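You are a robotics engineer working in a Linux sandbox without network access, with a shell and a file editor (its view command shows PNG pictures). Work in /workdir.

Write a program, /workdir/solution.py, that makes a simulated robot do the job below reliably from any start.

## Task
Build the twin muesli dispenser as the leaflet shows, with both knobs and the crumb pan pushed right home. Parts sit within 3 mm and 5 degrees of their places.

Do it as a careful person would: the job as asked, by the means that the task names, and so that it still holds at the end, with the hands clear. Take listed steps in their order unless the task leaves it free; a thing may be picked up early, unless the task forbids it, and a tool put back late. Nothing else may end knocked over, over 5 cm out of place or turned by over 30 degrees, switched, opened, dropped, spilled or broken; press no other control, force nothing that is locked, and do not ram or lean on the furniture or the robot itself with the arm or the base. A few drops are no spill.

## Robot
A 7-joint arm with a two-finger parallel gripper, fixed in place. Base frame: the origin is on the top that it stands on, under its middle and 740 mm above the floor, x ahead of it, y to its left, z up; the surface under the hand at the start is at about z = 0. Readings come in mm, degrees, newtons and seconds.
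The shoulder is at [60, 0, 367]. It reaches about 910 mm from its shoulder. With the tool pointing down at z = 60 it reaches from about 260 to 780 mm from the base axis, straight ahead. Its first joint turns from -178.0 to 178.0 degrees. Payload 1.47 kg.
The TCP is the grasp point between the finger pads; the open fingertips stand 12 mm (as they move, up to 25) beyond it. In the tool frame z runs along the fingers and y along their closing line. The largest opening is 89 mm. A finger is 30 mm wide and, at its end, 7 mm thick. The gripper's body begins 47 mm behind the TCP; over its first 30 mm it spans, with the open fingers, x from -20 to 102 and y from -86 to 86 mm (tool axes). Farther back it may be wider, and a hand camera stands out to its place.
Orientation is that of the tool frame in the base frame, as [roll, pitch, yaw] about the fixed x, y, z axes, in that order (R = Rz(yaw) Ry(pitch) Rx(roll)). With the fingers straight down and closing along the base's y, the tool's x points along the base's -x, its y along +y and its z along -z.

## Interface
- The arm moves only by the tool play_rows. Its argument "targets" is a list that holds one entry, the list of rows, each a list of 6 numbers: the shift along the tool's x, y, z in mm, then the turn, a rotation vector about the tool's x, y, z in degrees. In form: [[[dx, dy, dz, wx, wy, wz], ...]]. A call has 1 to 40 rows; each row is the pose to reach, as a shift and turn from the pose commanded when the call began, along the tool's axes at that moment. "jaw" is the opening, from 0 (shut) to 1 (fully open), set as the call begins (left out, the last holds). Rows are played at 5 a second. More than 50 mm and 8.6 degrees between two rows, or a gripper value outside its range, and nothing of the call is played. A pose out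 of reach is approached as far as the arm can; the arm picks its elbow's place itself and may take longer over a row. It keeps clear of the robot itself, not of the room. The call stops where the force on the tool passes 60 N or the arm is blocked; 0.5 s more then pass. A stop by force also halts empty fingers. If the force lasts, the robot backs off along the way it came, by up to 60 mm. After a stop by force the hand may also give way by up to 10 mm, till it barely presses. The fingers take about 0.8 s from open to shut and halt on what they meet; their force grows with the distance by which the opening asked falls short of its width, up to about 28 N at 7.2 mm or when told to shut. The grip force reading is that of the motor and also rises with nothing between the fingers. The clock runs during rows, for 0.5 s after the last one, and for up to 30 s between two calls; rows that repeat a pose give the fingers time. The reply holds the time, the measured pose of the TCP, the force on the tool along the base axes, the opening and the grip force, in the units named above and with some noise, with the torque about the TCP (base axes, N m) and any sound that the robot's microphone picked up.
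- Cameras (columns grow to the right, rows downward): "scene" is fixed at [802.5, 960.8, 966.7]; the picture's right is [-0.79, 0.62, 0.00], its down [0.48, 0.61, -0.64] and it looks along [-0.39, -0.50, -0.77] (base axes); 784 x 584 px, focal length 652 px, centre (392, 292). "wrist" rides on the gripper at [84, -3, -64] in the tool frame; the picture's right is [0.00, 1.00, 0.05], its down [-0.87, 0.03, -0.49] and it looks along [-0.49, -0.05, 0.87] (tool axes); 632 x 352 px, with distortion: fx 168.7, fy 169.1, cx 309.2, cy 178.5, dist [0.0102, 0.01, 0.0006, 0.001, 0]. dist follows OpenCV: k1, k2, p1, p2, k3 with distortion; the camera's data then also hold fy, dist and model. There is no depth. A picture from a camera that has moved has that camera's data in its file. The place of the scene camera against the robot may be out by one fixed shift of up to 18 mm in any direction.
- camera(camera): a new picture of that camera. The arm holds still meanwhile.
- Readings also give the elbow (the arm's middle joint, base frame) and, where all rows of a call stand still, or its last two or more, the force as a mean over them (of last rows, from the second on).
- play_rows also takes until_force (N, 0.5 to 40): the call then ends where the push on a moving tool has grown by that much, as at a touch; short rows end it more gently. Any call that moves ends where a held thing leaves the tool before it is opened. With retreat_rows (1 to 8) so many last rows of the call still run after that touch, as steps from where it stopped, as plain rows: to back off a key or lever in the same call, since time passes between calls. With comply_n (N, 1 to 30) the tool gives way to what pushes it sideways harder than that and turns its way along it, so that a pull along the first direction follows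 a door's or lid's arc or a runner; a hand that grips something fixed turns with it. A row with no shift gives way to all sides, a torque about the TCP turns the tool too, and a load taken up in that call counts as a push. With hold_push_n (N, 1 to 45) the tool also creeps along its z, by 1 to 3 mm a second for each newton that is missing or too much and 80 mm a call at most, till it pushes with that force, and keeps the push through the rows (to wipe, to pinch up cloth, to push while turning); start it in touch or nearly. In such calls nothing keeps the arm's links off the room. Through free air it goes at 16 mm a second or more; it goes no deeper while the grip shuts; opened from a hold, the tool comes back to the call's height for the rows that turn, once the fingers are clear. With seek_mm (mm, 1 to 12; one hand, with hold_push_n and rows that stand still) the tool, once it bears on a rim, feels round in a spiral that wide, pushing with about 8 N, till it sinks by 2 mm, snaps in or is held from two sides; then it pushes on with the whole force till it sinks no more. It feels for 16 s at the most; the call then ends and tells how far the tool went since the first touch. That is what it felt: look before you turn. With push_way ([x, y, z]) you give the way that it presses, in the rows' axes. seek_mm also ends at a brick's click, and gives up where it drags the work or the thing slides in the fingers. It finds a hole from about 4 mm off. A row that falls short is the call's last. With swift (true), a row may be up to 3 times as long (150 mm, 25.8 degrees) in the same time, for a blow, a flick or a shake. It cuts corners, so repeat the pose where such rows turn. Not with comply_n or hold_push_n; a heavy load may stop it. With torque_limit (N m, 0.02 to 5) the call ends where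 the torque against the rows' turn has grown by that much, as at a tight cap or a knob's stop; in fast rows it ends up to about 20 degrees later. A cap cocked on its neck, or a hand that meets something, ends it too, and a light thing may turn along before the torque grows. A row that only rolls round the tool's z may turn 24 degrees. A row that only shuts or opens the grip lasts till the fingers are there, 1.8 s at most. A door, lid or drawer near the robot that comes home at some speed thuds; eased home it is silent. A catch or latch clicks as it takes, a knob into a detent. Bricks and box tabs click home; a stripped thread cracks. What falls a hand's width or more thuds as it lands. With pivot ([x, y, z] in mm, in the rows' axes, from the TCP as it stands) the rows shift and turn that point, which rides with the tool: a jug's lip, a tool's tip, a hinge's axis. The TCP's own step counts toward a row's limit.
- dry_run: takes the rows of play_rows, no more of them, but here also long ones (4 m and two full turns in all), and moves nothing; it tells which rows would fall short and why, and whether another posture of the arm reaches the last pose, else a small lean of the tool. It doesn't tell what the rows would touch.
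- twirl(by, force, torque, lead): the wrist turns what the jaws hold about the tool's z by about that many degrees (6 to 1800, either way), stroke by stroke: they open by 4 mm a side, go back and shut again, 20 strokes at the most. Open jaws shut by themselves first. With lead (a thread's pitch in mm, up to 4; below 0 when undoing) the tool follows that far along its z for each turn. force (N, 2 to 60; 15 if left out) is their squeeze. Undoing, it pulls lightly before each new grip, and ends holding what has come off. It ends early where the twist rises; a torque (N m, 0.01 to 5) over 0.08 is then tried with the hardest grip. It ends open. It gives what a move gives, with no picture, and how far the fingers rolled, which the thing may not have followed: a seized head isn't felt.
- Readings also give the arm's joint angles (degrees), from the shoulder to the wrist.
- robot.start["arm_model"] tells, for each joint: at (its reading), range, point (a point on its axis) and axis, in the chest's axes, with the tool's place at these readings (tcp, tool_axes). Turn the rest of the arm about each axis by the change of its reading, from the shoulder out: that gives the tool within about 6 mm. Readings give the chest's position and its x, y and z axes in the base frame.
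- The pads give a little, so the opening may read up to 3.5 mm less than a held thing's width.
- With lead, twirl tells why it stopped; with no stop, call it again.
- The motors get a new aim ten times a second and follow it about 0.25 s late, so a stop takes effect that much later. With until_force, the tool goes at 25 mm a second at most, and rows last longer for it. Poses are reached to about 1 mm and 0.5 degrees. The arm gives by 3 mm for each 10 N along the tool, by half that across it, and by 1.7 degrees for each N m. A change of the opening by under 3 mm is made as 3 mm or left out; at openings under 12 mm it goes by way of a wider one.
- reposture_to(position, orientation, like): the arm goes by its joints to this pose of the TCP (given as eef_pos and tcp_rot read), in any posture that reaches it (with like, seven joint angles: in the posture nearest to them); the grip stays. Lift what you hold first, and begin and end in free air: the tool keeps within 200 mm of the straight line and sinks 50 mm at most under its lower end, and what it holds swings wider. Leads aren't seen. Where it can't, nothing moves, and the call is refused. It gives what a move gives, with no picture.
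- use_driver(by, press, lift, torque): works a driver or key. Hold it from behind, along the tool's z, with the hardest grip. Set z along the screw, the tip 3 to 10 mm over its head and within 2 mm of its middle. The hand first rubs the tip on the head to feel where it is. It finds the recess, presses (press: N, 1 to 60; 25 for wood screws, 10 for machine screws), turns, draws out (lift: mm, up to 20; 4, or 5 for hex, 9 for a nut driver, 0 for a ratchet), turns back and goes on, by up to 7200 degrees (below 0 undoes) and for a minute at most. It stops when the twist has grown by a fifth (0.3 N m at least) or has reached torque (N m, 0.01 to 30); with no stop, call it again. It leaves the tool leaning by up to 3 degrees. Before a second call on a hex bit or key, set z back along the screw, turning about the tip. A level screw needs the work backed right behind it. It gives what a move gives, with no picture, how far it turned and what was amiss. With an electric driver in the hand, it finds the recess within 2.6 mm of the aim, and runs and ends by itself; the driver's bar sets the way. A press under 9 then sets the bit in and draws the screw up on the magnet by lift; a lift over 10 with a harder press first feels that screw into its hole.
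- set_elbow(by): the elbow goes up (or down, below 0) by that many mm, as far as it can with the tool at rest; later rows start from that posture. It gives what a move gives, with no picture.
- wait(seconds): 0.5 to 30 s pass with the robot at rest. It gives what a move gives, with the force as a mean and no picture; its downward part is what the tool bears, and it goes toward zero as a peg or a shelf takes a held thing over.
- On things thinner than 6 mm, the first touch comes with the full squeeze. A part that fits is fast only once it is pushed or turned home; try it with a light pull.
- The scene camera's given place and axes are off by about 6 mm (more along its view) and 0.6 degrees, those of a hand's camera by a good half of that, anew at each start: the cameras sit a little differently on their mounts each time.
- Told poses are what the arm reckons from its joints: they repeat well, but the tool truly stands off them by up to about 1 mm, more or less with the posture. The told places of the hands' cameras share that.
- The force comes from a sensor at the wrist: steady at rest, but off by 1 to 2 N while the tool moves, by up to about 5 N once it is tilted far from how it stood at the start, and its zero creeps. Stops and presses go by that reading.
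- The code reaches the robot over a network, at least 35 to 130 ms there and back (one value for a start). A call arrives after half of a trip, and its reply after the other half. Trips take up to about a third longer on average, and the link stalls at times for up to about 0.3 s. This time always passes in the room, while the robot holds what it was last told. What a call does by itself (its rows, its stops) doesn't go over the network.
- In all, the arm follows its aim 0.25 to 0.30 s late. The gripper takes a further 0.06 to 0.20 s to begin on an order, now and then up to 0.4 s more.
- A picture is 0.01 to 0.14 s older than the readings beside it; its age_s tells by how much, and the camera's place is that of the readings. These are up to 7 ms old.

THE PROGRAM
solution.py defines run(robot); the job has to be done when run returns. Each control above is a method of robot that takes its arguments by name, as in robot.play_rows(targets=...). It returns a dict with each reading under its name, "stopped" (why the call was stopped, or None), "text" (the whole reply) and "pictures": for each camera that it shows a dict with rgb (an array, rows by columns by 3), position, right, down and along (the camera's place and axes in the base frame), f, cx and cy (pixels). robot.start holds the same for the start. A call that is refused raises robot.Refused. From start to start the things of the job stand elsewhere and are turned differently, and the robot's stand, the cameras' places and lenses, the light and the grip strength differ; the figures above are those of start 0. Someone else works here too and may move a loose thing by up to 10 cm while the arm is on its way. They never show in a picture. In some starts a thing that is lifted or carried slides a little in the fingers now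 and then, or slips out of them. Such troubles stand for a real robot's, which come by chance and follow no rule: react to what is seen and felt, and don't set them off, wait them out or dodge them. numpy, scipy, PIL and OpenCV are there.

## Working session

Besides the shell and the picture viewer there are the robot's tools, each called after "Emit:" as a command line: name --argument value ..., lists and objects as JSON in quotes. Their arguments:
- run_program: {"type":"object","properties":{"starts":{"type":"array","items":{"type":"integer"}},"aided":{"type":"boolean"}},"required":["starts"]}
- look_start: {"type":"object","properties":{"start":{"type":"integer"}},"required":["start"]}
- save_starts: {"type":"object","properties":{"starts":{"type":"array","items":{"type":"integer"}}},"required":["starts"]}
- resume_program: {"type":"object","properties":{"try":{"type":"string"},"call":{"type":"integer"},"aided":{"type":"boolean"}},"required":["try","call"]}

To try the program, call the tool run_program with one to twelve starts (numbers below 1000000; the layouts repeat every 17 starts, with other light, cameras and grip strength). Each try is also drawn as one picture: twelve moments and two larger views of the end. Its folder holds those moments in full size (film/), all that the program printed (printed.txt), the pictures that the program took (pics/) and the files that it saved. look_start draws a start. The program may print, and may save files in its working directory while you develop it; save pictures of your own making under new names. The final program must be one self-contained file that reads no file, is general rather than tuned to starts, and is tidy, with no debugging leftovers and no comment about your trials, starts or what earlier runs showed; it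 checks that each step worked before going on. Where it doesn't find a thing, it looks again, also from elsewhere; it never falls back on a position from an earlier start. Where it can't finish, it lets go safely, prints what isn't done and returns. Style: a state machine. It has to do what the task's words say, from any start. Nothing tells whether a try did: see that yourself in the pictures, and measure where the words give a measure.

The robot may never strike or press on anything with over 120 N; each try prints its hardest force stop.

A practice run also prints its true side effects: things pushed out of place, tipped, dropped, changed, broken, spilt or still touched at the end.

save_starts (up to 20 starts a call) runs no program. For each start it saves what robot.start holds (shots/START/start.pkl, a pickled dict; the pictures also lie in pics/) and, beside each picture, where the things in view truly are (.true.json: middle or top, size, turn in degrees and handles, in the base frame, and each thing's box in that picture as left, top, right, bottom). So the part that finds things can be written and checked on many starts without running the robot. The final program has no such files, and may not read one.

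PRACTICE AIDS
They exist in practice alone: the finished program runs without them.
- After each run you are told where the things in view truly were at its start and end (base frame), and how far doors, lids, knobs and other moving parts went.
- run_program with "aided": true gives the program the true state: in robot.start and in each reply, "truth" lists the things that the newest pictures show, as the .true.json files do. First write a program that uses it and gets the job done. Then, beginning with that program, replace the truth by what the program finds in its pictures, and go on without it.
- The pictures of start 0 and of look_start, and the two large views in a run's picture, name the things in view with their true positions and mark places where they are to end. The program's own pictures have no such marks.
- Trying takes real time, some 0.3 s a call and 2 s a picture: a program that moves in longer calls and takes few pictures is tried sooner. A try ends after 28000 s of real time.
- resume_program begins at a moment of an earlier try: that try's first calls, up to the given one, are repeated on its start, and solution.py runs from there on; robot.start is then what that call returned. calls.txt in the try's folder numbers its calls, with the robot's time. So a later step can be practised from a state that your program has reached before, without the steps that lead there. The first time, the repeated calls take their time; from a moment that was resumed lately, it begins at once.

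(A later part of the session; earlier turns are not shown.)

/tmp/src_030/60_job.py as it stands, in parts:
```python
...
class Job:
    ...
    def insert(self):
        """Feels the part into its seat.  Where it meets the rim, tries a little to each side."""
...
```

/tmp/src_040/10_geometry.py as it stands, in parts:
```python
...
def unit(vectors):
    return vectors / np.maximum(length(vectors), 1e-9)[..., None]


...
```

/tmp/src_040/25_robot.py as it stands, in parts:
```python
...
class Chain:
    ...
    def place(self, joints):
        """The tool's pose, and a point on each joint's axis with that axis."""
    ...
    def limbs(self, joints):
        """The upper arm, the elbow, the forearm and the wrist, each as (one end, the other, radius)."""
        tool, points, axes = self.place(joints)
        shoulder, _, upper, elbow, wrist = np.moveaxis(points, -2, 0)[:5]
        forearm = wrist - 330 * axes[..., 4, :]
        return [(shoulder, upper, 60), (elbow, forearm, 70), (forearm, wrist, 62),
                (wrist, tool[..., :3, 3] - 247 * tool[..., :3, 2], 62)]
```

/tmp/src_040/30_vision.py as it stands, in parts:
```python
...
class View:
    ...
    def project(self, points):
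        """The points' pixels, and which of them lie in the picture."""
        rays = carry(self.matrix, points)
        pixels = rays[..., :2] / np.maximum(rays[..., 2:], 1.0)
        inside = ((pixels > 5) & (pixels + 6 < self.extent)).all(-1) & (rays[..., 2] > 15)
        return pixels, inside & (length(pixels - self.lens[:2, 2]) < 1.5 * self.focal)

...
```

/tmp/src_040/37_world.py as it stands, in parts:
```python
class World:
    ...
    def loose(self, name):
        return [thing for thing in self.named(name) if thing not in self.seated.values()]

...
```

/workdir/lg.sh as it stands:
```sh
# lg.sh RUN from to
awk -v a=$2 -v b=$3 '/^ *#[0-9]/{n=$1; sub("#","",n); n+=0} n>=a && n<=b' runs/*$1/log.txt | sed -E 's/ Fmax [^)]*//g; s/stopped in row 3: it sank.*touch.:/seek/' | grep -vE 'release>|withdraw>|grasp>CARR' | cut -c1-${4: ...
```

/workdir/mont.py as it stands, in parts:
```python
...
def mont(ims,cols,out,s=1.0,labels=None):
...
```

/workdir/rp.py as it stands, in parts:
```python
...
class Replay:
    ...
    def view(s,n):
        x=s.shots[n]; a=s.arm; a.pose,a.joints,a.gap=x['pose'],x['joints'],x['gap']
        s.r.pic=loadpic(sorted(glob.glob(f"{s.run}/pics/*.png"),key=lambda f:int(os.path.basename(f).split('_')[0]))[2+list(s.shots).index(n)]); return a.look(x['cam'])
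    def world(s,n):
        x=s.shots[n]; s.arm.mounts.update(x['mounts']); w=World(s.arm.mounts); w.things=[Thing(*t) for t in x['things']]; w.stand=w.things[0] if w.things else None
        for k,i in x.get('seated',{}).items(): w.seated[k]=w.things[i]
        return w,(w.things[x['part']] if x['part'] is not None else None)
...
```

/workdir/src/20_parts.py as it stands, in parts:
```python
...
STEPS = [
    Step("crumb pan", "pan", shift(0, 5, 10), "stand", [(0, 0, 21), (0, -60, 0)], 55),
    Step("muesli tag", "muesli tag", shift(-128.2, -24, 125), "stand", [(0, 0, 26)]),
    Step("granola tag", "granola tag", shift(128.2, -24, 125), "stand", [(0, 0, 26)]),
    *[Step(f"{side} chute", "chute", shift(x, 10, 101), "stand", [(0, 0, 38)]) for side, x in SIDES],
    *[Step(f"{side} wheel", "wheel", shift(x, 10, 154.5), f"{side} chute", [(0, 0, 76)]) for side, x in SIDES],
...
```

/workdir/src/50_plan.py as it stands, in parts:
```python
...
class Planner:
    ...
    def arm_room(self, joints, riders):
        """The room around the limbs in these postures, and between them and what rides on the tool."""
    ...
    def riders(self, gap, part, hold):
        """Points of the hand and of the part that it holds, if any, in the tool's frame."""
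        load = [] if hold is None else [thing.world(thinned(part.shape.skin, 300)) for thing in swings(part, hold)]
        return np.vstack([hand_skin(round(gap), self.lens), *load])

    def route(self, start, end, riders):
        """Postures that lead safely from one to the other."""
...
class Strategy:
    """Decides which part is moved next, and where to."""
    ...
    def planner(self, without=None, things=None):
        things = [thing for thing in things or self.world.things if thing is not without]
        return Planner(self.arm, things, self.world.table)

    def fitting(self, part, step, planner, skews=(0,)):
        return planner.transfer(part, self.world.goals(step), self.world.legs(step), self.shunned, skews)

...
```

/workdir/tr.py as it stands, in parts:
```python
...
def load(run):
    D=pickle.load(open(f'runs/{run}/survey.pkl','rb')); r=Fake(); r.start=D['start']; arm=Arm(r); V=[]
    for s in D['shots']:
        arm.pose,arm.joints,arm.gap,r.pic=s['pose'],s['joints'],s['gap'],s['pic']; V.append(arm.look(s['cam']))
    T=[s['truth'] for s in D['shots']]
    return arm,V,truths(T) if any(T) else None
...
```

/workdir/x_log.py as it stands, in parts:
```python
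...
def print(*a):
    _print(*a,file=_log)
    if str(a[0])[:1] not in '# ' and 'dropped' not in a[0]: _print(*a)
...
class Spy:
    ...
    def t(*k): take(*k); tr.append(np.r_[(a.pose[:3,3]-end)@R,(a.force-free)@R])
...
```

Emit:
run_program --starts '[110,75,77,78]' --aided true

```text
start 110: the program ran to its end; ended at 1341 s after 942 calls; force stops 0; side effects: none; picture: runs/042_start110/film.png
truly, at the start (base frame, mm): crumb pan middle [598.0, -22.0, 10.0], turned 40.0 degrees; muesli tag middle [277.0, -396.0, 20.0], turned 11.0 degrees; chute middle [295.0, 153.0, 38.0], turned -62.0 degrees; paddle wheel middle [259.0, -75.0, 12.0], turned 25.0 degrees; portion knob middle [449.0, -245.0, 14.0], turned 79.0 degrees; hopper middle [144.0, -305.0, 65.0], turned -44.0 degrees; hopper lid middle [694.0, 140.0, 8.0], turned -129.0 degrees; granola tag middle [472.0, -189.0, 20.0], turned 78.0 degrees; chute middle [507.0, 397.0, 38.0], turned -161.0 degrees; paddle wheel middle [618.0, 289.0, 12.0], turned 35.0 degrees; portion knob middle [223.0, -397.0, 14.0], turned 12.0 degrees; hopper middle [640.0, 504.0, 34.0], turned -131.0 degrees; hopper lid middle [839.0, 296.0, 8.0], turned 81.0 degrees; leaflet middle [430.0, 527.0, 117.0], turned 49.0 degrees; dispenser stand middle [449.0, 90.0, 59.0], turned 53.0 degrees
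truly, at the end (base frame, mm): crumb pan middle [437.0, 97.0, 20.0], turned 53.0 degrees; muesli tag middle [384.0, -20.0, 137.0], turned 52.0 degrees; chute middle [393.0, 47.0, 138.0], turned -127.0 degrees; paddle wheel middle [392.0, 49.0, 144.0], turned -127.0 degrees; portion knob middle [405.0, 39.0, 144.0], turned 53.0 degrees; hopper middle [474.0, 154.0, 243.0], turned -128.0 degrees; hopper lid middle [393.0, 47.0, 326.0], turned 53.0 degrees; granola tag middle [536.0, 181.0, 137.0], turned 53.0 degrees; chute middle [474.0, 153.0, 138.0], turned -127.0 degrees; paddle wheel middle [472.0, 154.0, 144.0], turned 53.0 degrees; portion knob middle [485.0, 144.0, 144.0], turned 53.0 degrees; hopper middle [393.0, 47.0, 243.0], turned -127.0 degrees; hopper lid middle [474.0, 153.0, 326.0], turned 52.0 degrees; dispenser stand middle [441.0, 94.0, 59.0], turned 53.0 degrees
The dispenser is built.
END mem 898

start 75: the program ran to its end; ended at 1718 s after 1170 calls; force stops 0; side effects: none; picture: runs/042_start75/film.png
truly, at the start (base frame, mm): crumb pan middle [528.0, 56.0, 14.0], turned 76.0 degrees; muesli tag middle [549.0, 300.0, 24.0], turned 71.0 degrees; chute middle [208.0, -152.0, 42.0], turned 18.0 degrees; paddle wheel middle [338.0, -112.0, 17.0], turned 73.0 degrees; portion knob middle [410.0, -160.0, 18.0], turned 75.0 degrees; hopper middle [153.0, -251.0, 77.0], turned 81.0 degrees; hopper lid middle [344.0, -367.0, 13.0], turned -115.0 degrees; granola tag middle [458.0, -115.0, 24.0], turned 68.0 degrees; chute middle [297.0, 310.0, 42.0], turned -150.0 degrees; paddle wheel middle [404.0, 323.0, 17.0], turned 86.0 degrees; portion knob middle [515.0, 256.0, 18.0], turned 69.0 degrees; hopper middle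 [386.0, 561.0, 69.0], turned 70.0 degrees; hopper lid middle [549.0, 484.0, 13.0], turned 169.0 degrees; dispenser stand middle [332.0, 92.0, 63.0], turned 75.0 degrees; parts rest middle [421.0, -124.0, 8.0], turned 75.0 degrees; parts rest middle [544.0, 284.0, 8.0], turned 64.0 degrees
truly, at the end (base frame, mm): crumb pan middle [288.0, 103.0, 24.0], turned 73.0 degrees; muesli tag middle [279.0, -22.0, 139.0], turned 73.0 degrees; chute middle [264.0, 42.0, 139.0], turned 73.0 degrees; paddle wheel middle [263.0, 43.0, 146.0], turned -107.0 degrees; portion knob middle [315.0, 163.0, 145.0], turned 74.0 degrees; hopper middle [301.0, 166.0, 242.0], turned -107.0 degrees; hopper lid middle [264.0, 42.0, 323.0], turned -108.0 degrees; granola tag middle [349.0, 214.0, 139.0], turned 73.0 degrees; chute middle [301.0, 167.0, 139.0], turned -106.0 degrees; paddle wheel middle [300.0, 167.0, 146.0], turned 74.0 degrees; portion knob middle [278.0, 39.0, 145.0], turned 73.0 degrees; hopper middle [265.0, 43.0, 242.0], turned -108.0 degrees; hopper lid middle [301.0, 166.0, 323.0], turned -107.0 degrees; dispenser stand middle [292.0, 102.0, 63.0], turned 73.0 degrees
GRASP: stopped in row 6: the held thing left the tool; the commanded pose is now the measured one
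APPROACH: the muesli tag is not where it was
APPROACH: the muesli tag is not where it was
GRASP: stopped in row 6: the held thing left the tool; the commanded pose is now the measured one
GRASP: stopped in row 4: the held thing left the tool; the commanded pose is now the measured one
CARRY: the stand or the part has shifted
the right knob does not sit right
the left knob does not sit right
The dispenser is built.
END mem 826

start 77: the program ran to its end; ended at 1161 s after 768 calls; force stops 0; side effects: none; picture: runs/042_start77/film.png
truly, at the start (base frame, mm): crumb pan middle [559.0, 6.0, 17.0], turned 67.0 degrees; muesli tag middle [493.0, -138.0, 27.0], turned -130.0 degrees; chute middle [240.0, 60.0, 45.0], turned 62.0 degrees; paddle wheel middle [257.0, -65.0, 19.0], turned 61.0 degrees; portion knob middle [454.0, -183.0, 21.0], turned 58.0 degrees; hopper middle [104.0, -219.0, 81.0], turned -88.0 degrees; hopper lid middle [268.0, -374.0, 15.0], turned -129.0 degrees; granola tag middle [739.0, 192.0, 27.0], turned -122.0 degrees; chute middle [323.0, 212.0, 45.0], turned -150.0 degrees; paddle wheel middle [570.0, 260.0, 19.0], turned 71.0 degrees; portion knob middle [677.0, 150.0, 21.0], turned 72.0 degrees; hopper middle [430.0, 347.0, 72.0], turned -123.0 degrees; hopper lid middle [786.0, 394.0, 15.0], turned -166.0 degrees; parts rest middle [476.0, -153.0, 11.0], turned 56.0 degrees; dispenser stand middle [404.0, 87.0, 66.0], turned 59.0 degrees
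truly, at the end (base frame, mm): crumb pan middle [398.0, 90.0, 27.0], turned 59.0 degrees; muesli tag middle [357.0, -31.0, 143.0], turned -121.0 degrees; chute middle [359.0, 36.0, 143.0], turned 59.0 degrees; paddle wheel middle [425.0, 150.0, 150.0], turned -121.0 degrees; portion knob middle [371.0, 28.0, 150.0], turned 59.0 degrees; hopper middle [359.0, 36.0, 248.0], turned -121.0 degrees; hopper lid middle [426.0, 148.0, 329.0], turned -121.0 degrees; granola tag middle [486.0, 182.0, 143.0], turned -121.0 degrees; chute middle [427.0, 150.0, 143.0], turned -121.0 degrees; paddle wheel middle [358.0, 36.0, 150.0], turned 59.0 degrees; portion knob middle [439.0, 142.0, 150.0], turned 59.0 degrees; hopper middle [426.0, 149.0, 248.0], turned -121.0 degrees; hopper lid middle [359.0, 37.0, 329.0], turned 59.0 degrees; dispenser stand middle [402.0, 88.0, 66.0], turned 59.0 degrees
APPROACH: the hopper is gone
APPROACH: the arm was blocked (forearm on something outside); the commanded pose is now the measured one
APPROACH: the arm was blocked (forearm on something outside); the commanded pose is now the measured one
The dispenser is built.
END right wheel[-0.9,3.1,0.9;0,0] right lid[-2,1.2,2;0,0] mem 780

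start 78: the program ran to its end; ended at 1078 s after 807 calls; force stops 0; side effects: none; picture: runs/042_start78/film.png
truly, at the start (base frame, mm): crumb pan middle [448.0, -126.0, 18.0], turned 63.0 degrees; muesli tag middle [621.0, 38.0, 29.0], turned -145.0 degrees; chute middle [138.0, -219.0, 48.0], turned 0.0 degrees; paddle wheel middle [229.0, -226.0, 20.0], turned 67.0 degrees; portion knob middle [547.0, 227.0, 22.0], turned -4.0 degrees; hopper middle [17.0, -271.0, 85.0], turned 72.0 degrees; hopper lid middle [234.0, -406.0, 16.0], turned -7.0 degrees; granola tag middle [614.0, 212.0, 29.0], turned 177.0 degrees; chute middle [350.0, 258.0, 48.0], turned -27.0 degrees; paddle wheel middle [496.0, 154.0, 20.0], turned 37.0 degrees; portion knob middle [537.0, 24.0, 22.0], turned 55.0 degrees; hopper middle [446.0, 408.0, 76.0], turned 163.0 degrees; hopper lid middle [330.0, -283.0, 16.0], turned -119.0 degrees; dispenser stand middle [295.0, -21.0, 70.0], turned 60.0 degrees; hopper holder middle [466.0, 302.0, 11.0], turned -120.0 degrees; parts rest middle [577.0, 40.0, 11.0], turned 45.0 degrees
truly, at the end (base frame, mm): crumb pan middle [288.0, -17.0, 28.0], turned 60.0 degrees; muesli tag middle [249.0, -146.0, 152.0], turned -120.0 degrees; chute middle [249.0, -74.0, 152.0], turned 60.0 degrees; paddle wheel middle [247.0, -74.0, 159.0], turned -120.0 degrees; portion knob middle [262.0, -82.0, 159.0], turned 60.0 degrees; hopper middle [318.0, 49.0, 263.0], turned -120.0 degrees; hopper lid middle [249.0, -75.0, 350.0], turned 60.0 degrees; granola tag middle [380.0, 82.0, 152.0], turned -120.0 degrees; chute middle [318.0, 48.0, 152.0], turned -120.0 degrees; paddle wheel middle [317.0, 48.0, 159.0], turned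 60.0 degrees; portion knob middle [331.0, 39.0, 159.0], turned 60.0 degrees; hopper middle [248.0, -75.0, 263.0], turned -120.0 degrees; hopper lid middle [318.0, 48.0, 350.0], turned -120.0 degrees
The dispenser is built.
END left wheel[-0.6,2.4,0.5;0,0] right lid[0.6,1.2,2.2;0,0] mem 642
```

```bash
cd /workdir; grep -n -B3 -A14 "hopper is gone" runs/042_start77/log.txt | cut -c1-210; echo; sh lg.sh 042_start77 640 100000 200 | tail -24; grep -A8 "right wheel cost\|right knob cost" runs/042_start77/log.txt | cut -c1-200
```

```text
90-#543 check>CHOO  stand[0.2,0,-0.1|71] seated[-0.6,0.2,0.4,-0.2,-0.4,0|64]
91-#543 choose>APPR == right hopper cost 0 w3 lean 0,0 
92-#550 approach>None rest:999mm|65 rest:999mm|55 missing ['hopper'] hopp[0.1,0.2,0|48] hopp[-0.1,0,0|5] cpu9
93:APPROACH: the hopper is gone
94-#551 recover>SEAR  
95-#585 search>CHOO hopper:0mm|44 missing []  cpu169
96-#585 choose>APPR == left hopper cost 13 w3 lean 0,0 
97-#599 approach>GRAS  hopp[0.3,0.3,0.2|55] hopp[-0.1,-0.1,0|59] hopp[0,-0.2,0|56]
98-#602 grasp>CARR gap 2.7 
99-#611 carry>LOWE  held[0,0.3,0.2|52] stand[-0.2,0.1,0.1|69] held[0,0.5,0.3|51] stand[-0.1,0,0|66] stand[-0.2,0.8,0.4|69]
100-    #621 play_rows stopped in row 3: it sank and bears again, or is held from two sides;  {'the tool went since the first touch': [0.1, 2.0, -10.1]} F [0.2, -0.4, -1.4]
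101-#623 lower>RELE  creep(12 Fmax 0.4,0.5,3.2) SEEK(0.1,2,-10) creep(1.4 Fmax 0.4,0,3.5)
102-#624 release>WITH  
103-#627 withdraw>CHEC  
104-#629 check>CHOO  stand[0.3,-1,-0.4|72] seated[-0.1,0.5,1.2,0.1,-0.2,0.4|61]
105-#629 choose>APPR == right hopper cost 105 w3 lean 45,45 
106-    #632 reposture_to the arm was blocked (forearm on something outside); the commanded pose {'the forearm leant on something, up to 32 N': '', 'stops so far': 1} F [0.6, 0.2, -0.9]
107-#632 approach>None rest:401mm|65 missing [] 

    #743 reposture_to  {'hardest press of base, trunk or arm so far': '57 N', 'stops so far': 2} F [-0.4, -0.6, -1.2]
    #746 play_rows  {'hardest press of base, trunk or arm so far': '57 N', 'stops so far': 2} F [-0.2, -0.3, -1.7]
#748 carry>LOWE  held[-0.3,0.3,-1.3|65] stand[-0.4,0.2,0|60] held[-0.5,0.5,0|66] stand[0,0.1,0|62] stand[0,0,0|7]
    #749 play_rows  {'hardest press of base, trunk or arm so far': '57 N', 'stops so far': 2} F [-0.5, -0.2, -1.2]
    #750 play_rows  {'hardest press of base, trunk or arm so far': '57 N', 'stops so far': 2} F [-0.5, -0.6, -1.7]
    #751 play_rows  {'hardest press of base, trunk or arm so far': '57 N', 'stops so far': 2} F [0.1, -0.2, -1.3]
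    #752 play_rows  {'hardest press of base, trunk or arm so far': '57 N', 'stops so far': 2} F [0.0, -0.4, -1.0]
    #753 play_rows  {'hardest press of base, trunk or arm so far': '57 N', 'stops so far': 2} F [-0.3, -0.2, -1.3]
    #754 play_rows  {'hardest press of base, trunk or arm so far': '57 N', 'stops so far': 2} F [-0.4, -0.6, -1.2]
    #755 play_rows  {'hardest press of base, trunk or arm so far': '57 N', 'stops so far': 2} F [-0.6, -1.0, -1.5]
    #756 play_rows  {'hardest press of base, trunk or arm so far': '57 N', 'stops so far': 2} F [-0.3, -0.7, -1.0]
    #757 play_rows  {'hardest press of base, trunk or arm so far': '57 N', 'stops so far': 2} F [0.0, -0.5, -0.7]
    #758 play_rows  {'hardest press of base, trunk or arm so far': '57 N', 'stops so far': 2} F [-0.5, -1.1, 3.2]
    #759 play_rows  {'hardest press of base, trunk or arm so far': '57 N', 'stops so far': 2} F [-0.6, -1.3, 3.2]
#759 lower>RELE  creep(2.6)
    #760 play_rows  {'hardest press of base, trunk or arm so far': '57 N', 'stops so far': 2} F [-0.5, -0.7, -0.8]
    #761 play_rows  {'hardest press of base, trunk or arm so far': '57 N', 'stops so far': 2} F [-0.5, -0.2, -0.6]
    #763 play_rows  {'hardest press of base, trunk or arm so far': '57 N', 'stops so far': 2} F [-0.3, -0.5, -1.0]
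#765 check>CHOO  stand[0,0,0|59] seated[-0.3,-0.9,2.2,-0.5,0.6,0|75]
#765 choose>FINI  
    #766 play_rows  {'hardest press of base, trunk or arm so far': '57 N', 'stops so far': 2} F [-0.3, -0.2, -0.6]
The dispenser is built.
#766 finish>DONE  
END right wheel[-0.9,3.1,0.9;0,0] right lid[-2,1.2,2;0,0] mem 780
#357 choose>APPR == right wheel cost 52 w54 lean 15,15 
#373 approach>GRAS  whee[-0.1,0.1,0.8|58] whee[-0.3,0,-0.3|64] whee[-0.6,0.1,0.6|55]
#376 grasp>CARR gap 54.4 
    refused reposture_to it found no way there; nothing moved [-71.  32.  80. 120. 110. -35. -41.] [-37.  22.  52. 122.  70.  -0. -37.]
#387 carry>LOWE  held[0.4,1.3,0.9|66] stand[-0.1,-0.3,0|65] held[-0.1,-0.5,0|67] stand[0,-0.2,0|65] stand[-0.2,-0.1,0.1|65]
#410 lower>RELE  creep(-0.3 Fmax 0.6,0.6,3.1)
#411 release>WITH  
#414 withdraw>CHEC  
#416 check>CHOO  stand[0.3,0.1,-0.1|68] seated[-0.2,-0.7,0.7,-0.2,-0.9,0.1|58]
--
#464 choose>APPR == right knob cost 44 w30 lean 0,0 
#477 approach>GRAS  knob[-0.2,-0.2,0.4|55] knob[-0.1,-0.2,0|65] knob[-0.1,0,-0.1|57]
#480 grasp>CARR gap 30.9 
#487 carry>THRE  held[0,-0.2,-0.3|50] stand[0.1,0.2,-0.1|67] held[0,-0.4,-0.4|55] stand[0,-0.1,0|66] stand[-0.3,-0.1,0|71]
#510 thread>RELE  creep(-1.7 Fmax 0.5,3.6,0.4) held[0,-0.2,-0.1|38] stand[0.7,1.1,0.4|68]
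#511 release>WITH  
#514 withdraw>CHEC  
#516 check>CHOO  stand[0.1,0,0|73] seated[-0.7,0.7,-1.6,1.4,0,-0.2|58]
#516 choose>REVI  
```

View /workdir/runs/042_start77/film.png

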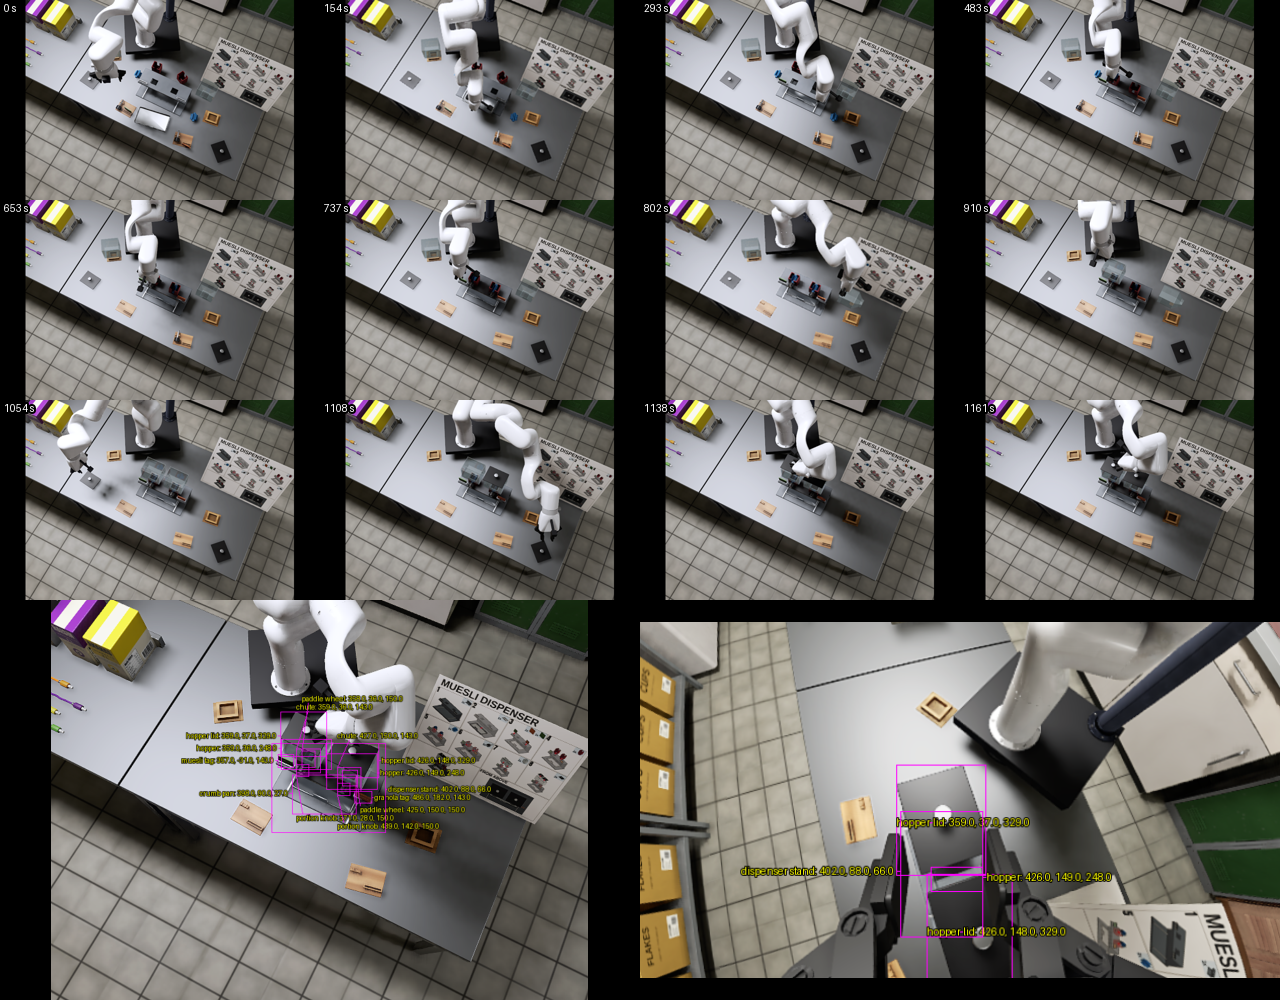

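```bash
cd /workdir; grep -v "hardest press" runs/042_start77/log.txt | sed -n '105,125p' | cut -c1-260; grep -n "blocked" runs/042_start77/log.txt | cut -c1-330; grep -E "^ *(62[89]|63[0-9]|64[0-4])\b" runs/042_start77/calls.txt | cut -c1-260
```

```text
#629 choose>APPR == right hopper cost 105 w3 lean 45,45 
    #632 reposture_to the arm was blocked (forearm on something outside); the commanded pose {'the forearm leant on something, up to 32 N': '', 'stops so far': 1} F [0.6, 0.2, -0.9]
#632 approach>None rest:401mm|65 missing [] 
APPROACH: the arm was blocked (forearm on something outside); the commanded pose is now the measured one
#632 recover>CHOO  
#632 choose>APPR == right hopper cost 108 w3 lean 45,45 
#633 approach>None rest:401mm|65 missing [] 
APPROACH: the arm was blocked (forearm on something outside); the commanded pose is now the measured one
#633 recover>CHOO  
#633 choose>APPR == right hopper cost 112 w3 lean 45,45 
#650 approach>GRAS  hopp[0,0.5,-0.2|48] hopp[0,0.1,0.2|50] hopp[-0.2,0.2,0.1|42] cpu45
#653 grasp>CARR gap 2.7 
#663 carry>LOWE  held[0.5,-0.5,-0.5|44] stand[0.1,0.2,-0.1|64] held[0.2,-0.2,-0.3|43] stand[0.1,-0.1,0.1|65] stand[-0.3,-2,0|56]
#673 lower>RELE  creep(12 Fmax 0.3,0.5,2.9) SEEK(-3.1,0.8,-10)
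#674 release>WITH  
#677 withdraw>CHEC  
#679 check>CHOO  stand[0.3,0.6,-0.1|67] seated[-0.5,1.2,1.8,-0.3,0,-0.1|46]
#679 choose>APPR == right lid cost 1 w21 lean 0,0 
#693 approach>GRAS  lid[-0.1,-0.1,0|73] lid[-0.2,0,0.1|58] lid[-0.2,0,0|47]
#696 grasp>CARR gap 21.2 
#704 carry>LOWE  held[0,0.5,-0.3|58] stand[-0.2,1.3,-0.2|66] held[0,0.4,-0.2|55] stand[-0.2,0.3,-0.1|66] stand[-0.2,-0.2,0|71]
106:    #632 reposture_to the arm was blocked (forearm on something outside); the commanded pose {'the forearm leant on something, up to 32 N': '', 'stops so far': 1} F [0.6, 0.2, -0.9]
108:APPROACH: the arm was blocked (forearm on something outside); the commanded pose is now the measured one
111:    #633 reposture_to the arm was blocked (forearm on something outside); the commanded pose {'the forearm leant on something, up to 58 N': '', 'hardest press of base, trunk or arm so far': '57 N', 'stops so far': 2} F [0.2, 0.2, -0.4]
113:APPROACH: the arm was blocked (forearm on something outside); the commanded pose is now the measured one
628 910.2 s camera
629 910.3 s camera
630 918.4 s reposture_to
631 920.4 s reposture_to
632 921.9 s reposture_to
633 926.0 s reposture_to
634 930.8 s reposture_to
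635 932.4 s reposture_to
636 934.1 s reposture_to
637 935.7 s reposture_to
638 937.1 s reposture_to
639 939.3 s play_rows
640 939.4 s camera
641 939.6 s camera
642 963.1 s play_rows
643 963.3 s camera
644 964.7 s play_rows
```

```bash
cd /workdir && export OMP_NUM_THREADS=1 OPENBLAS_NUM_THREADS=1; python3 rp.py 042_start77 | tr ' ' '\n' | awk -F: '$1>540 && $1<690' | tr '\n' ' '; python3 - <<'EOF'
import pickle
L=pickle.load(open('/workdir/runs/042_start77/log.pkl','rb'))
print()
for s in L['shots']:
  if 540<s['n']<560 or 627<s['n']<660: print(s['n'],s['state'],s['cam'],s['joints'].round(),[(t['centre'],t['yaw'],t['tilt']) for t in s['truth'] or [] if t['name'] in('hopper','leaflet') and t['centre'][1]>250])
EOF
```

```text
542:chec 543:chec* 546:appr 547:appr* 549:appr 550:appr* 558:sear 565:sear 567:sear 569:sear 572:sear 575:sear 576:sear* 578:sear 580:sear 582:sear 584:sear 585:sear* 590:appr 591:appr* 593:appr 599:appr 607:carr 608:carr* 610:carr 611:carr* 626:with 628:chec 629:chec* 640:appr 641:appr* 643:appr 649:appr 650:appr* 659:carr 660:carr* 662:carr 663:carr* 676:with 678:chec 679:chec* 686:appr 687:appr* 689:appr 
542 check wrist [ -4. -29.  -1. 157.  -1.  52. -64.] [([430.0, 347.0, 72.0], -123.0, 0)]
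543 check scene [ -4. -29.  -1. 157.  -1.  52. -64.] [([430.0, 347.0, 72.0], -123.0, 0)]
546 approach wrist [ 45.  13.   2. 119.  -1.  48.  -8.] [([430.0, 347.0, 72.0], -123.0, 0), ([362.0, 579.0, 143.0], 58.0, 0)]
547 approach scene [ 45.  13.   2. 119.  -1.  48.  -8.] [([430.0, 347.0, 72.0], -123.0, 0), ([362.0, 579.0, 143.0], 58.0, 0)]
549 approach wrist [ 45.  16.   2. 120.  -1.  44.  -8.] [([500.0, 419.0, 61.0], -122.0, 61), ([362.0, 579.0, 143.0], 58.0, 0)]
550 approach scene [ 45.  16.   2. 120.  -1.  44.  -8.] [([485.0, 396.0, 53.0], -122.0, 89), ([362.0, 579.0, 143.0], 58.0, 0)]
558 search wrist [-86. -43.  37. 144.  25.  75. 147.] [([471.0, 374.0, 53.0], 58.0, 90)]
628 check wrist [ -2. -41.   0. 140.   0.  81.  29.] [([471.0, 374.0, 53.0], 58.0, 90)]
629 check scene [ -2. -41.   0. 140.   0.  81.  29.] [([471.0, 374.0, 53.0], 58.0, 90)]
640 approach wrist [ 52.   0.  -7. 145. 139.  13.  32.] [([471.0, 374.0, 53.0], 58.0, 90), ([362.0, 579.0, 143.0], 58.0, 0)]
641 approach scene [ 52.   0.  -7. 145. 139.  13.  32.] [([471.0, 374.0, 53.0], 58.0, 90), ([362.0, 579.0, 143.0], 58.0, 0)]
643 approach wrist [ 55.  19. -13. 144. 153.  30.  17.] [([471.0, 374.0, 53.0], 58.0, 90), ([362.0, 579.0, 143.0], 58.0, 0)]
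649 approach wrist [ 55.  31. -12. 134. 156.  32.  16.] [([471.0, 374.0, 53.0], 58.0, 90), ([362.0, 579.0, 143.0], 58.0, 0)]
650 approach scene [ 55.  31. -12. 134. 156.  32.  16.] [([471.0, 374.0, 53.0], 58.0, 90), ([362.0, 579.0, 143.0], 58.0, 0)]
659 carry wrist [ 66.  18. -33.  92. -11. 113. 151.] []
```

```bash
cd /workdir && export OMP_NUM_THREADS=1 OPENBLAS_NUM_THREADS=1; cat > /tmp/t.py <<'EOF'
import sys; sys.path.insert(0,'/workdir')
from rp import *
R=Replay('042_start77'); w,_=R.world(640); w.scene_known=True; a=R.arm; a.joints=R.shots[629]['joints']; a.gap=R.shots[629]['gap']
S=Strategy(a,w); step=[s for s in STEPS if s.part=='hopper' and s.label not in w.seated][0]; p=w.loose('hopper')[0]
for k in range(3):
    plan=S.fitting(p,step,S.planner(p)); print(plan.cost,plan.pick.empty[1].round(),plan.pick.empty[0][:3,3]); S.shunned.append(plan.pick.contact)
    P=S.planner(); rt=P.route(a.joints,plan.pick.empty[1],P.riders(a.gap,None,None)); print(' route',np.round(rt))
    if k==0:
        st=[a.joints,*rt]
        for u,v in zip(st,st[1:]):
            for j in np.linspace(u,v,9):
                T,pts,_=a.chain.place(j); print('  ',j.round(),'tcp',T[:3,3].round(),'elbow',pts[3].round(),'wrist',pts[4].round(),round(P.arm_room(j[None],P.riders(a.gap,None,None))))
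EOF
python3 /tmp/t.py; python3 rp.py 042_start77 629 641
```

```text
104.97083315971868 [  6.  11.  24. 161. -30. -35.   1.] [383.16 307.31 200.19]
 route [[ -2.  -3.  24. 156. -64. -28.  36.]
 [  6.  11.  24. 161. -30. -35.   1.]]
   [ -2. -41.   0. 140.   0.  81.  29.] tcp [332.  -8. 400.] elbow [-93.   7. 622.] wrist [257.  -6. 647.] 40
   [ -2. -36.   3. 142.  -8.  68.  30.] tcp [384. -24. 383.] elbow [-71.   8. 634.] wrist [280.  10. 617.] 40
   [ -2. -32.   6. 144. -16.  54.  31.] tcp [433. -22. 370.] elbow [-48.  10. 644.] wrist [297.  26. 585.] 40
   [ -2. -27.   9. 146. -24.  40.  32.] tcp [476.   2. 357.] elbow [-25.  12. 652.] wrist [310.  40. 552.] 40
   [ -2. -22.  12. 148. -32.  27.  32.] tcp [505.  47. 340.] elbow [ -2.  13. 658.] wrist [318.  54. 518.] 40
   [ -2. -17.  15. 150. -40.  13.  33.] tcp [513. 108. 317.] elbow [ 22.  15. 662.] wrist [321.  67. 484.] 40
   [ -2. -12.  18. 152. -48.  -1.  34.] tcp [497. 179. 293.] elbow [ 46.  17. 664.] wrist [319.  79. 452.] 40
   [ -2.  -8.  21. 154. -56. -14.  35.] tcp [452. 248. 271.] elbow [ 70.  19. 664.] wrist [313.  90. 420.] 40
   [ -2.  -3.  24. 156. -64. -28.  36.] tcp [383. 307. 260.] elbow [ 94.  20. 662.] wrist [303. 100. 391.] 20
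   [ -2.  -3.  24. 156. -64. -28.  36.] tcp [383. 307. 260.] elbow [ 94.  20. 662.] wrist [303. 100. 391.] 20
   [ -1.  -1.  24. 157. -60. -29.  32.] tcp [383. 311. 255.] elbow [102.  21. 661.] wrist [299. 102. 382.] 15
   [ -0.   0.  24. 157. -56. -30.  27.] tcp [382. 314. 249.] elbow [111.  21. 660.] wrist [294. 104. 372.] 11
   [  1.   2.  24. 158. -51. -31.  23.] tcp [382. 315. 243.] elbow [119.  22. 658.] wrist [290. 106. 363.] 8
   [  2.   4.  24. 159. -47. -31.  18.] tcp [383. 316. 236.] elbow [127.  23. 656.] wrist [285. 108. 354.] 7
   [  3.   6.  24. 159. -43. -32.  14.] tcp [383. 316. 228.] elbow [135.  25. 654.] wrist [279. 110. 346.] 9
   [  4.   7.  24. 160. -38. -33.  10.] tcp [383. 314. 220.] elbow [143.  27. 652.] wrist [273. 112. 337.] 12
   [  5.   9.  24. 161. -34. -34.   5.] tcp [383. 311. 210.] elbow [151.  28. 649.] wrist [267. 113. 329.] 16
   [  6.  11.  24. 161. -30. -35.   1.] tcp [383. 307. 200.] elbow [159.  31. 646.] wrist [261. 114. 321.] 21
108.0676958177953 [  7.  10.  22. 162. -31. -36.   2.] [379.84 302.13 200.19]
 route [[  0.  -4.  21. 157. -65. -28.  36.]
 [  7.  10.  22. 162. -31. -36.   2.]]
111.61823503779712 [ 56.   0. -11. 145. 139.  13.  32.] [383.16 307.31 200.19]
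 route [[ 61. -10. -12. 147. 117.   5.  56.]
 [ 56.   0. -11. 145. 139.  13.  32.]]
```

View /workdir/v/a.png

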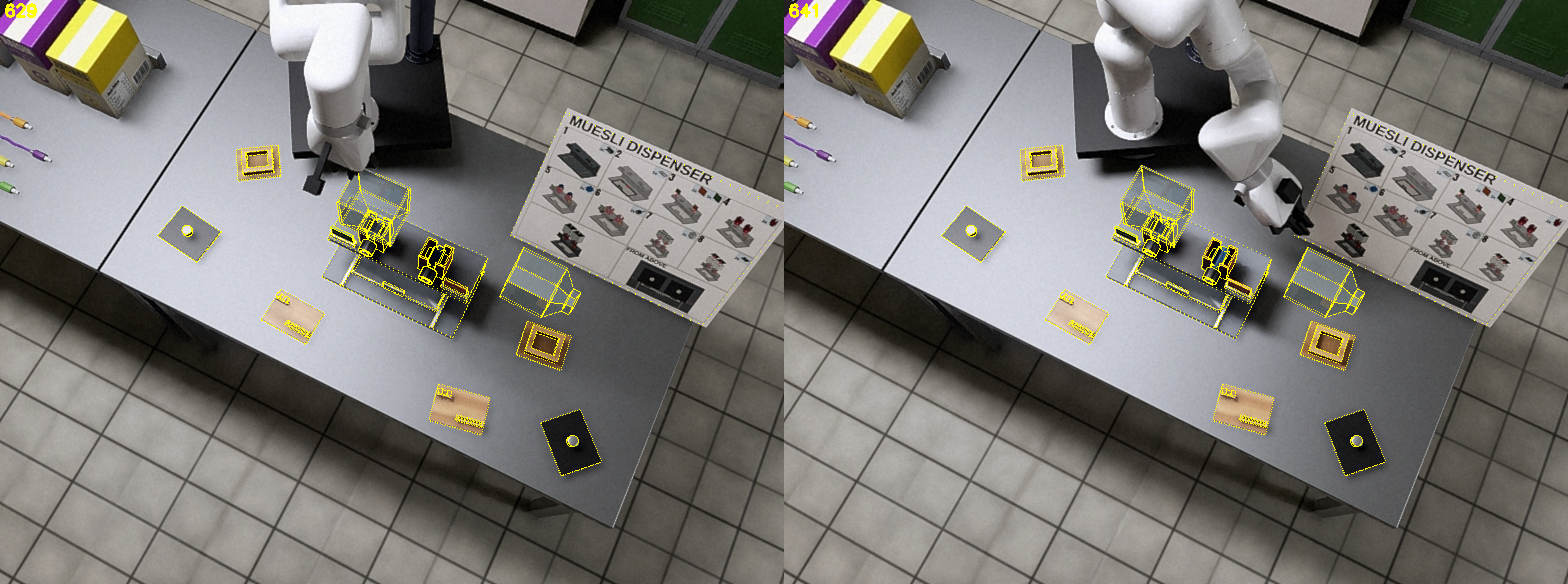

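```bash
cd /workdir && export OMP_NUM_THREADS=1 OPENBLAS_NUM_THREADS=1; cat > t_limb.py <<'EOF'
from rp import *
R=Replay('042_start77'); ims=[]
for n in (641,650,660,576,585,547):
    w,_=R.world(n); v=R.view(n); a=R.arm; im=v.rgb[:,:,::-1].copy(); im=cv2.resize(im,None,fx=2,fy=2,interpolation=cv2.INTER_CUBIC)
    ball=unit(np.random.default_rng(0).normal(size=(600,3)))
    for p,q,r in a.chain.limbs(a.joints):
        px=v.project(np.vstack([p+r*ball,q+r*ball]))[0]; cv2.polylines(im,[cv2.convexHull((px*2).astype(np.int32))],True,(0,0,255),1)
    T,pts,ax=a.chain.place(a.joints)
    for k,c in ((5,(0,200,0)),(3,(255,0,0))):
        o=pts[4] if k==5 else pts[3]; px=(v.project(np.array([o,o+100*ax[k]]))[0]*2).astype(int); cv2.arrowedLine(im,tuple(px[0]),tuple(px[1]),c,2)
    c=(v.project(pts[4][None])[0][0]*2).astype(int); im=cv2.copyMakeBorder(im,400,400,400,400,cv2.BORDER_CONSTANT); ims.append(im[c[1]+130:c[1]+630,c[0]+150:c[0]+650])
mont(ims,3,'v/a.png')
EOF
python3 t_limb.py
```

```text
(no output)
```

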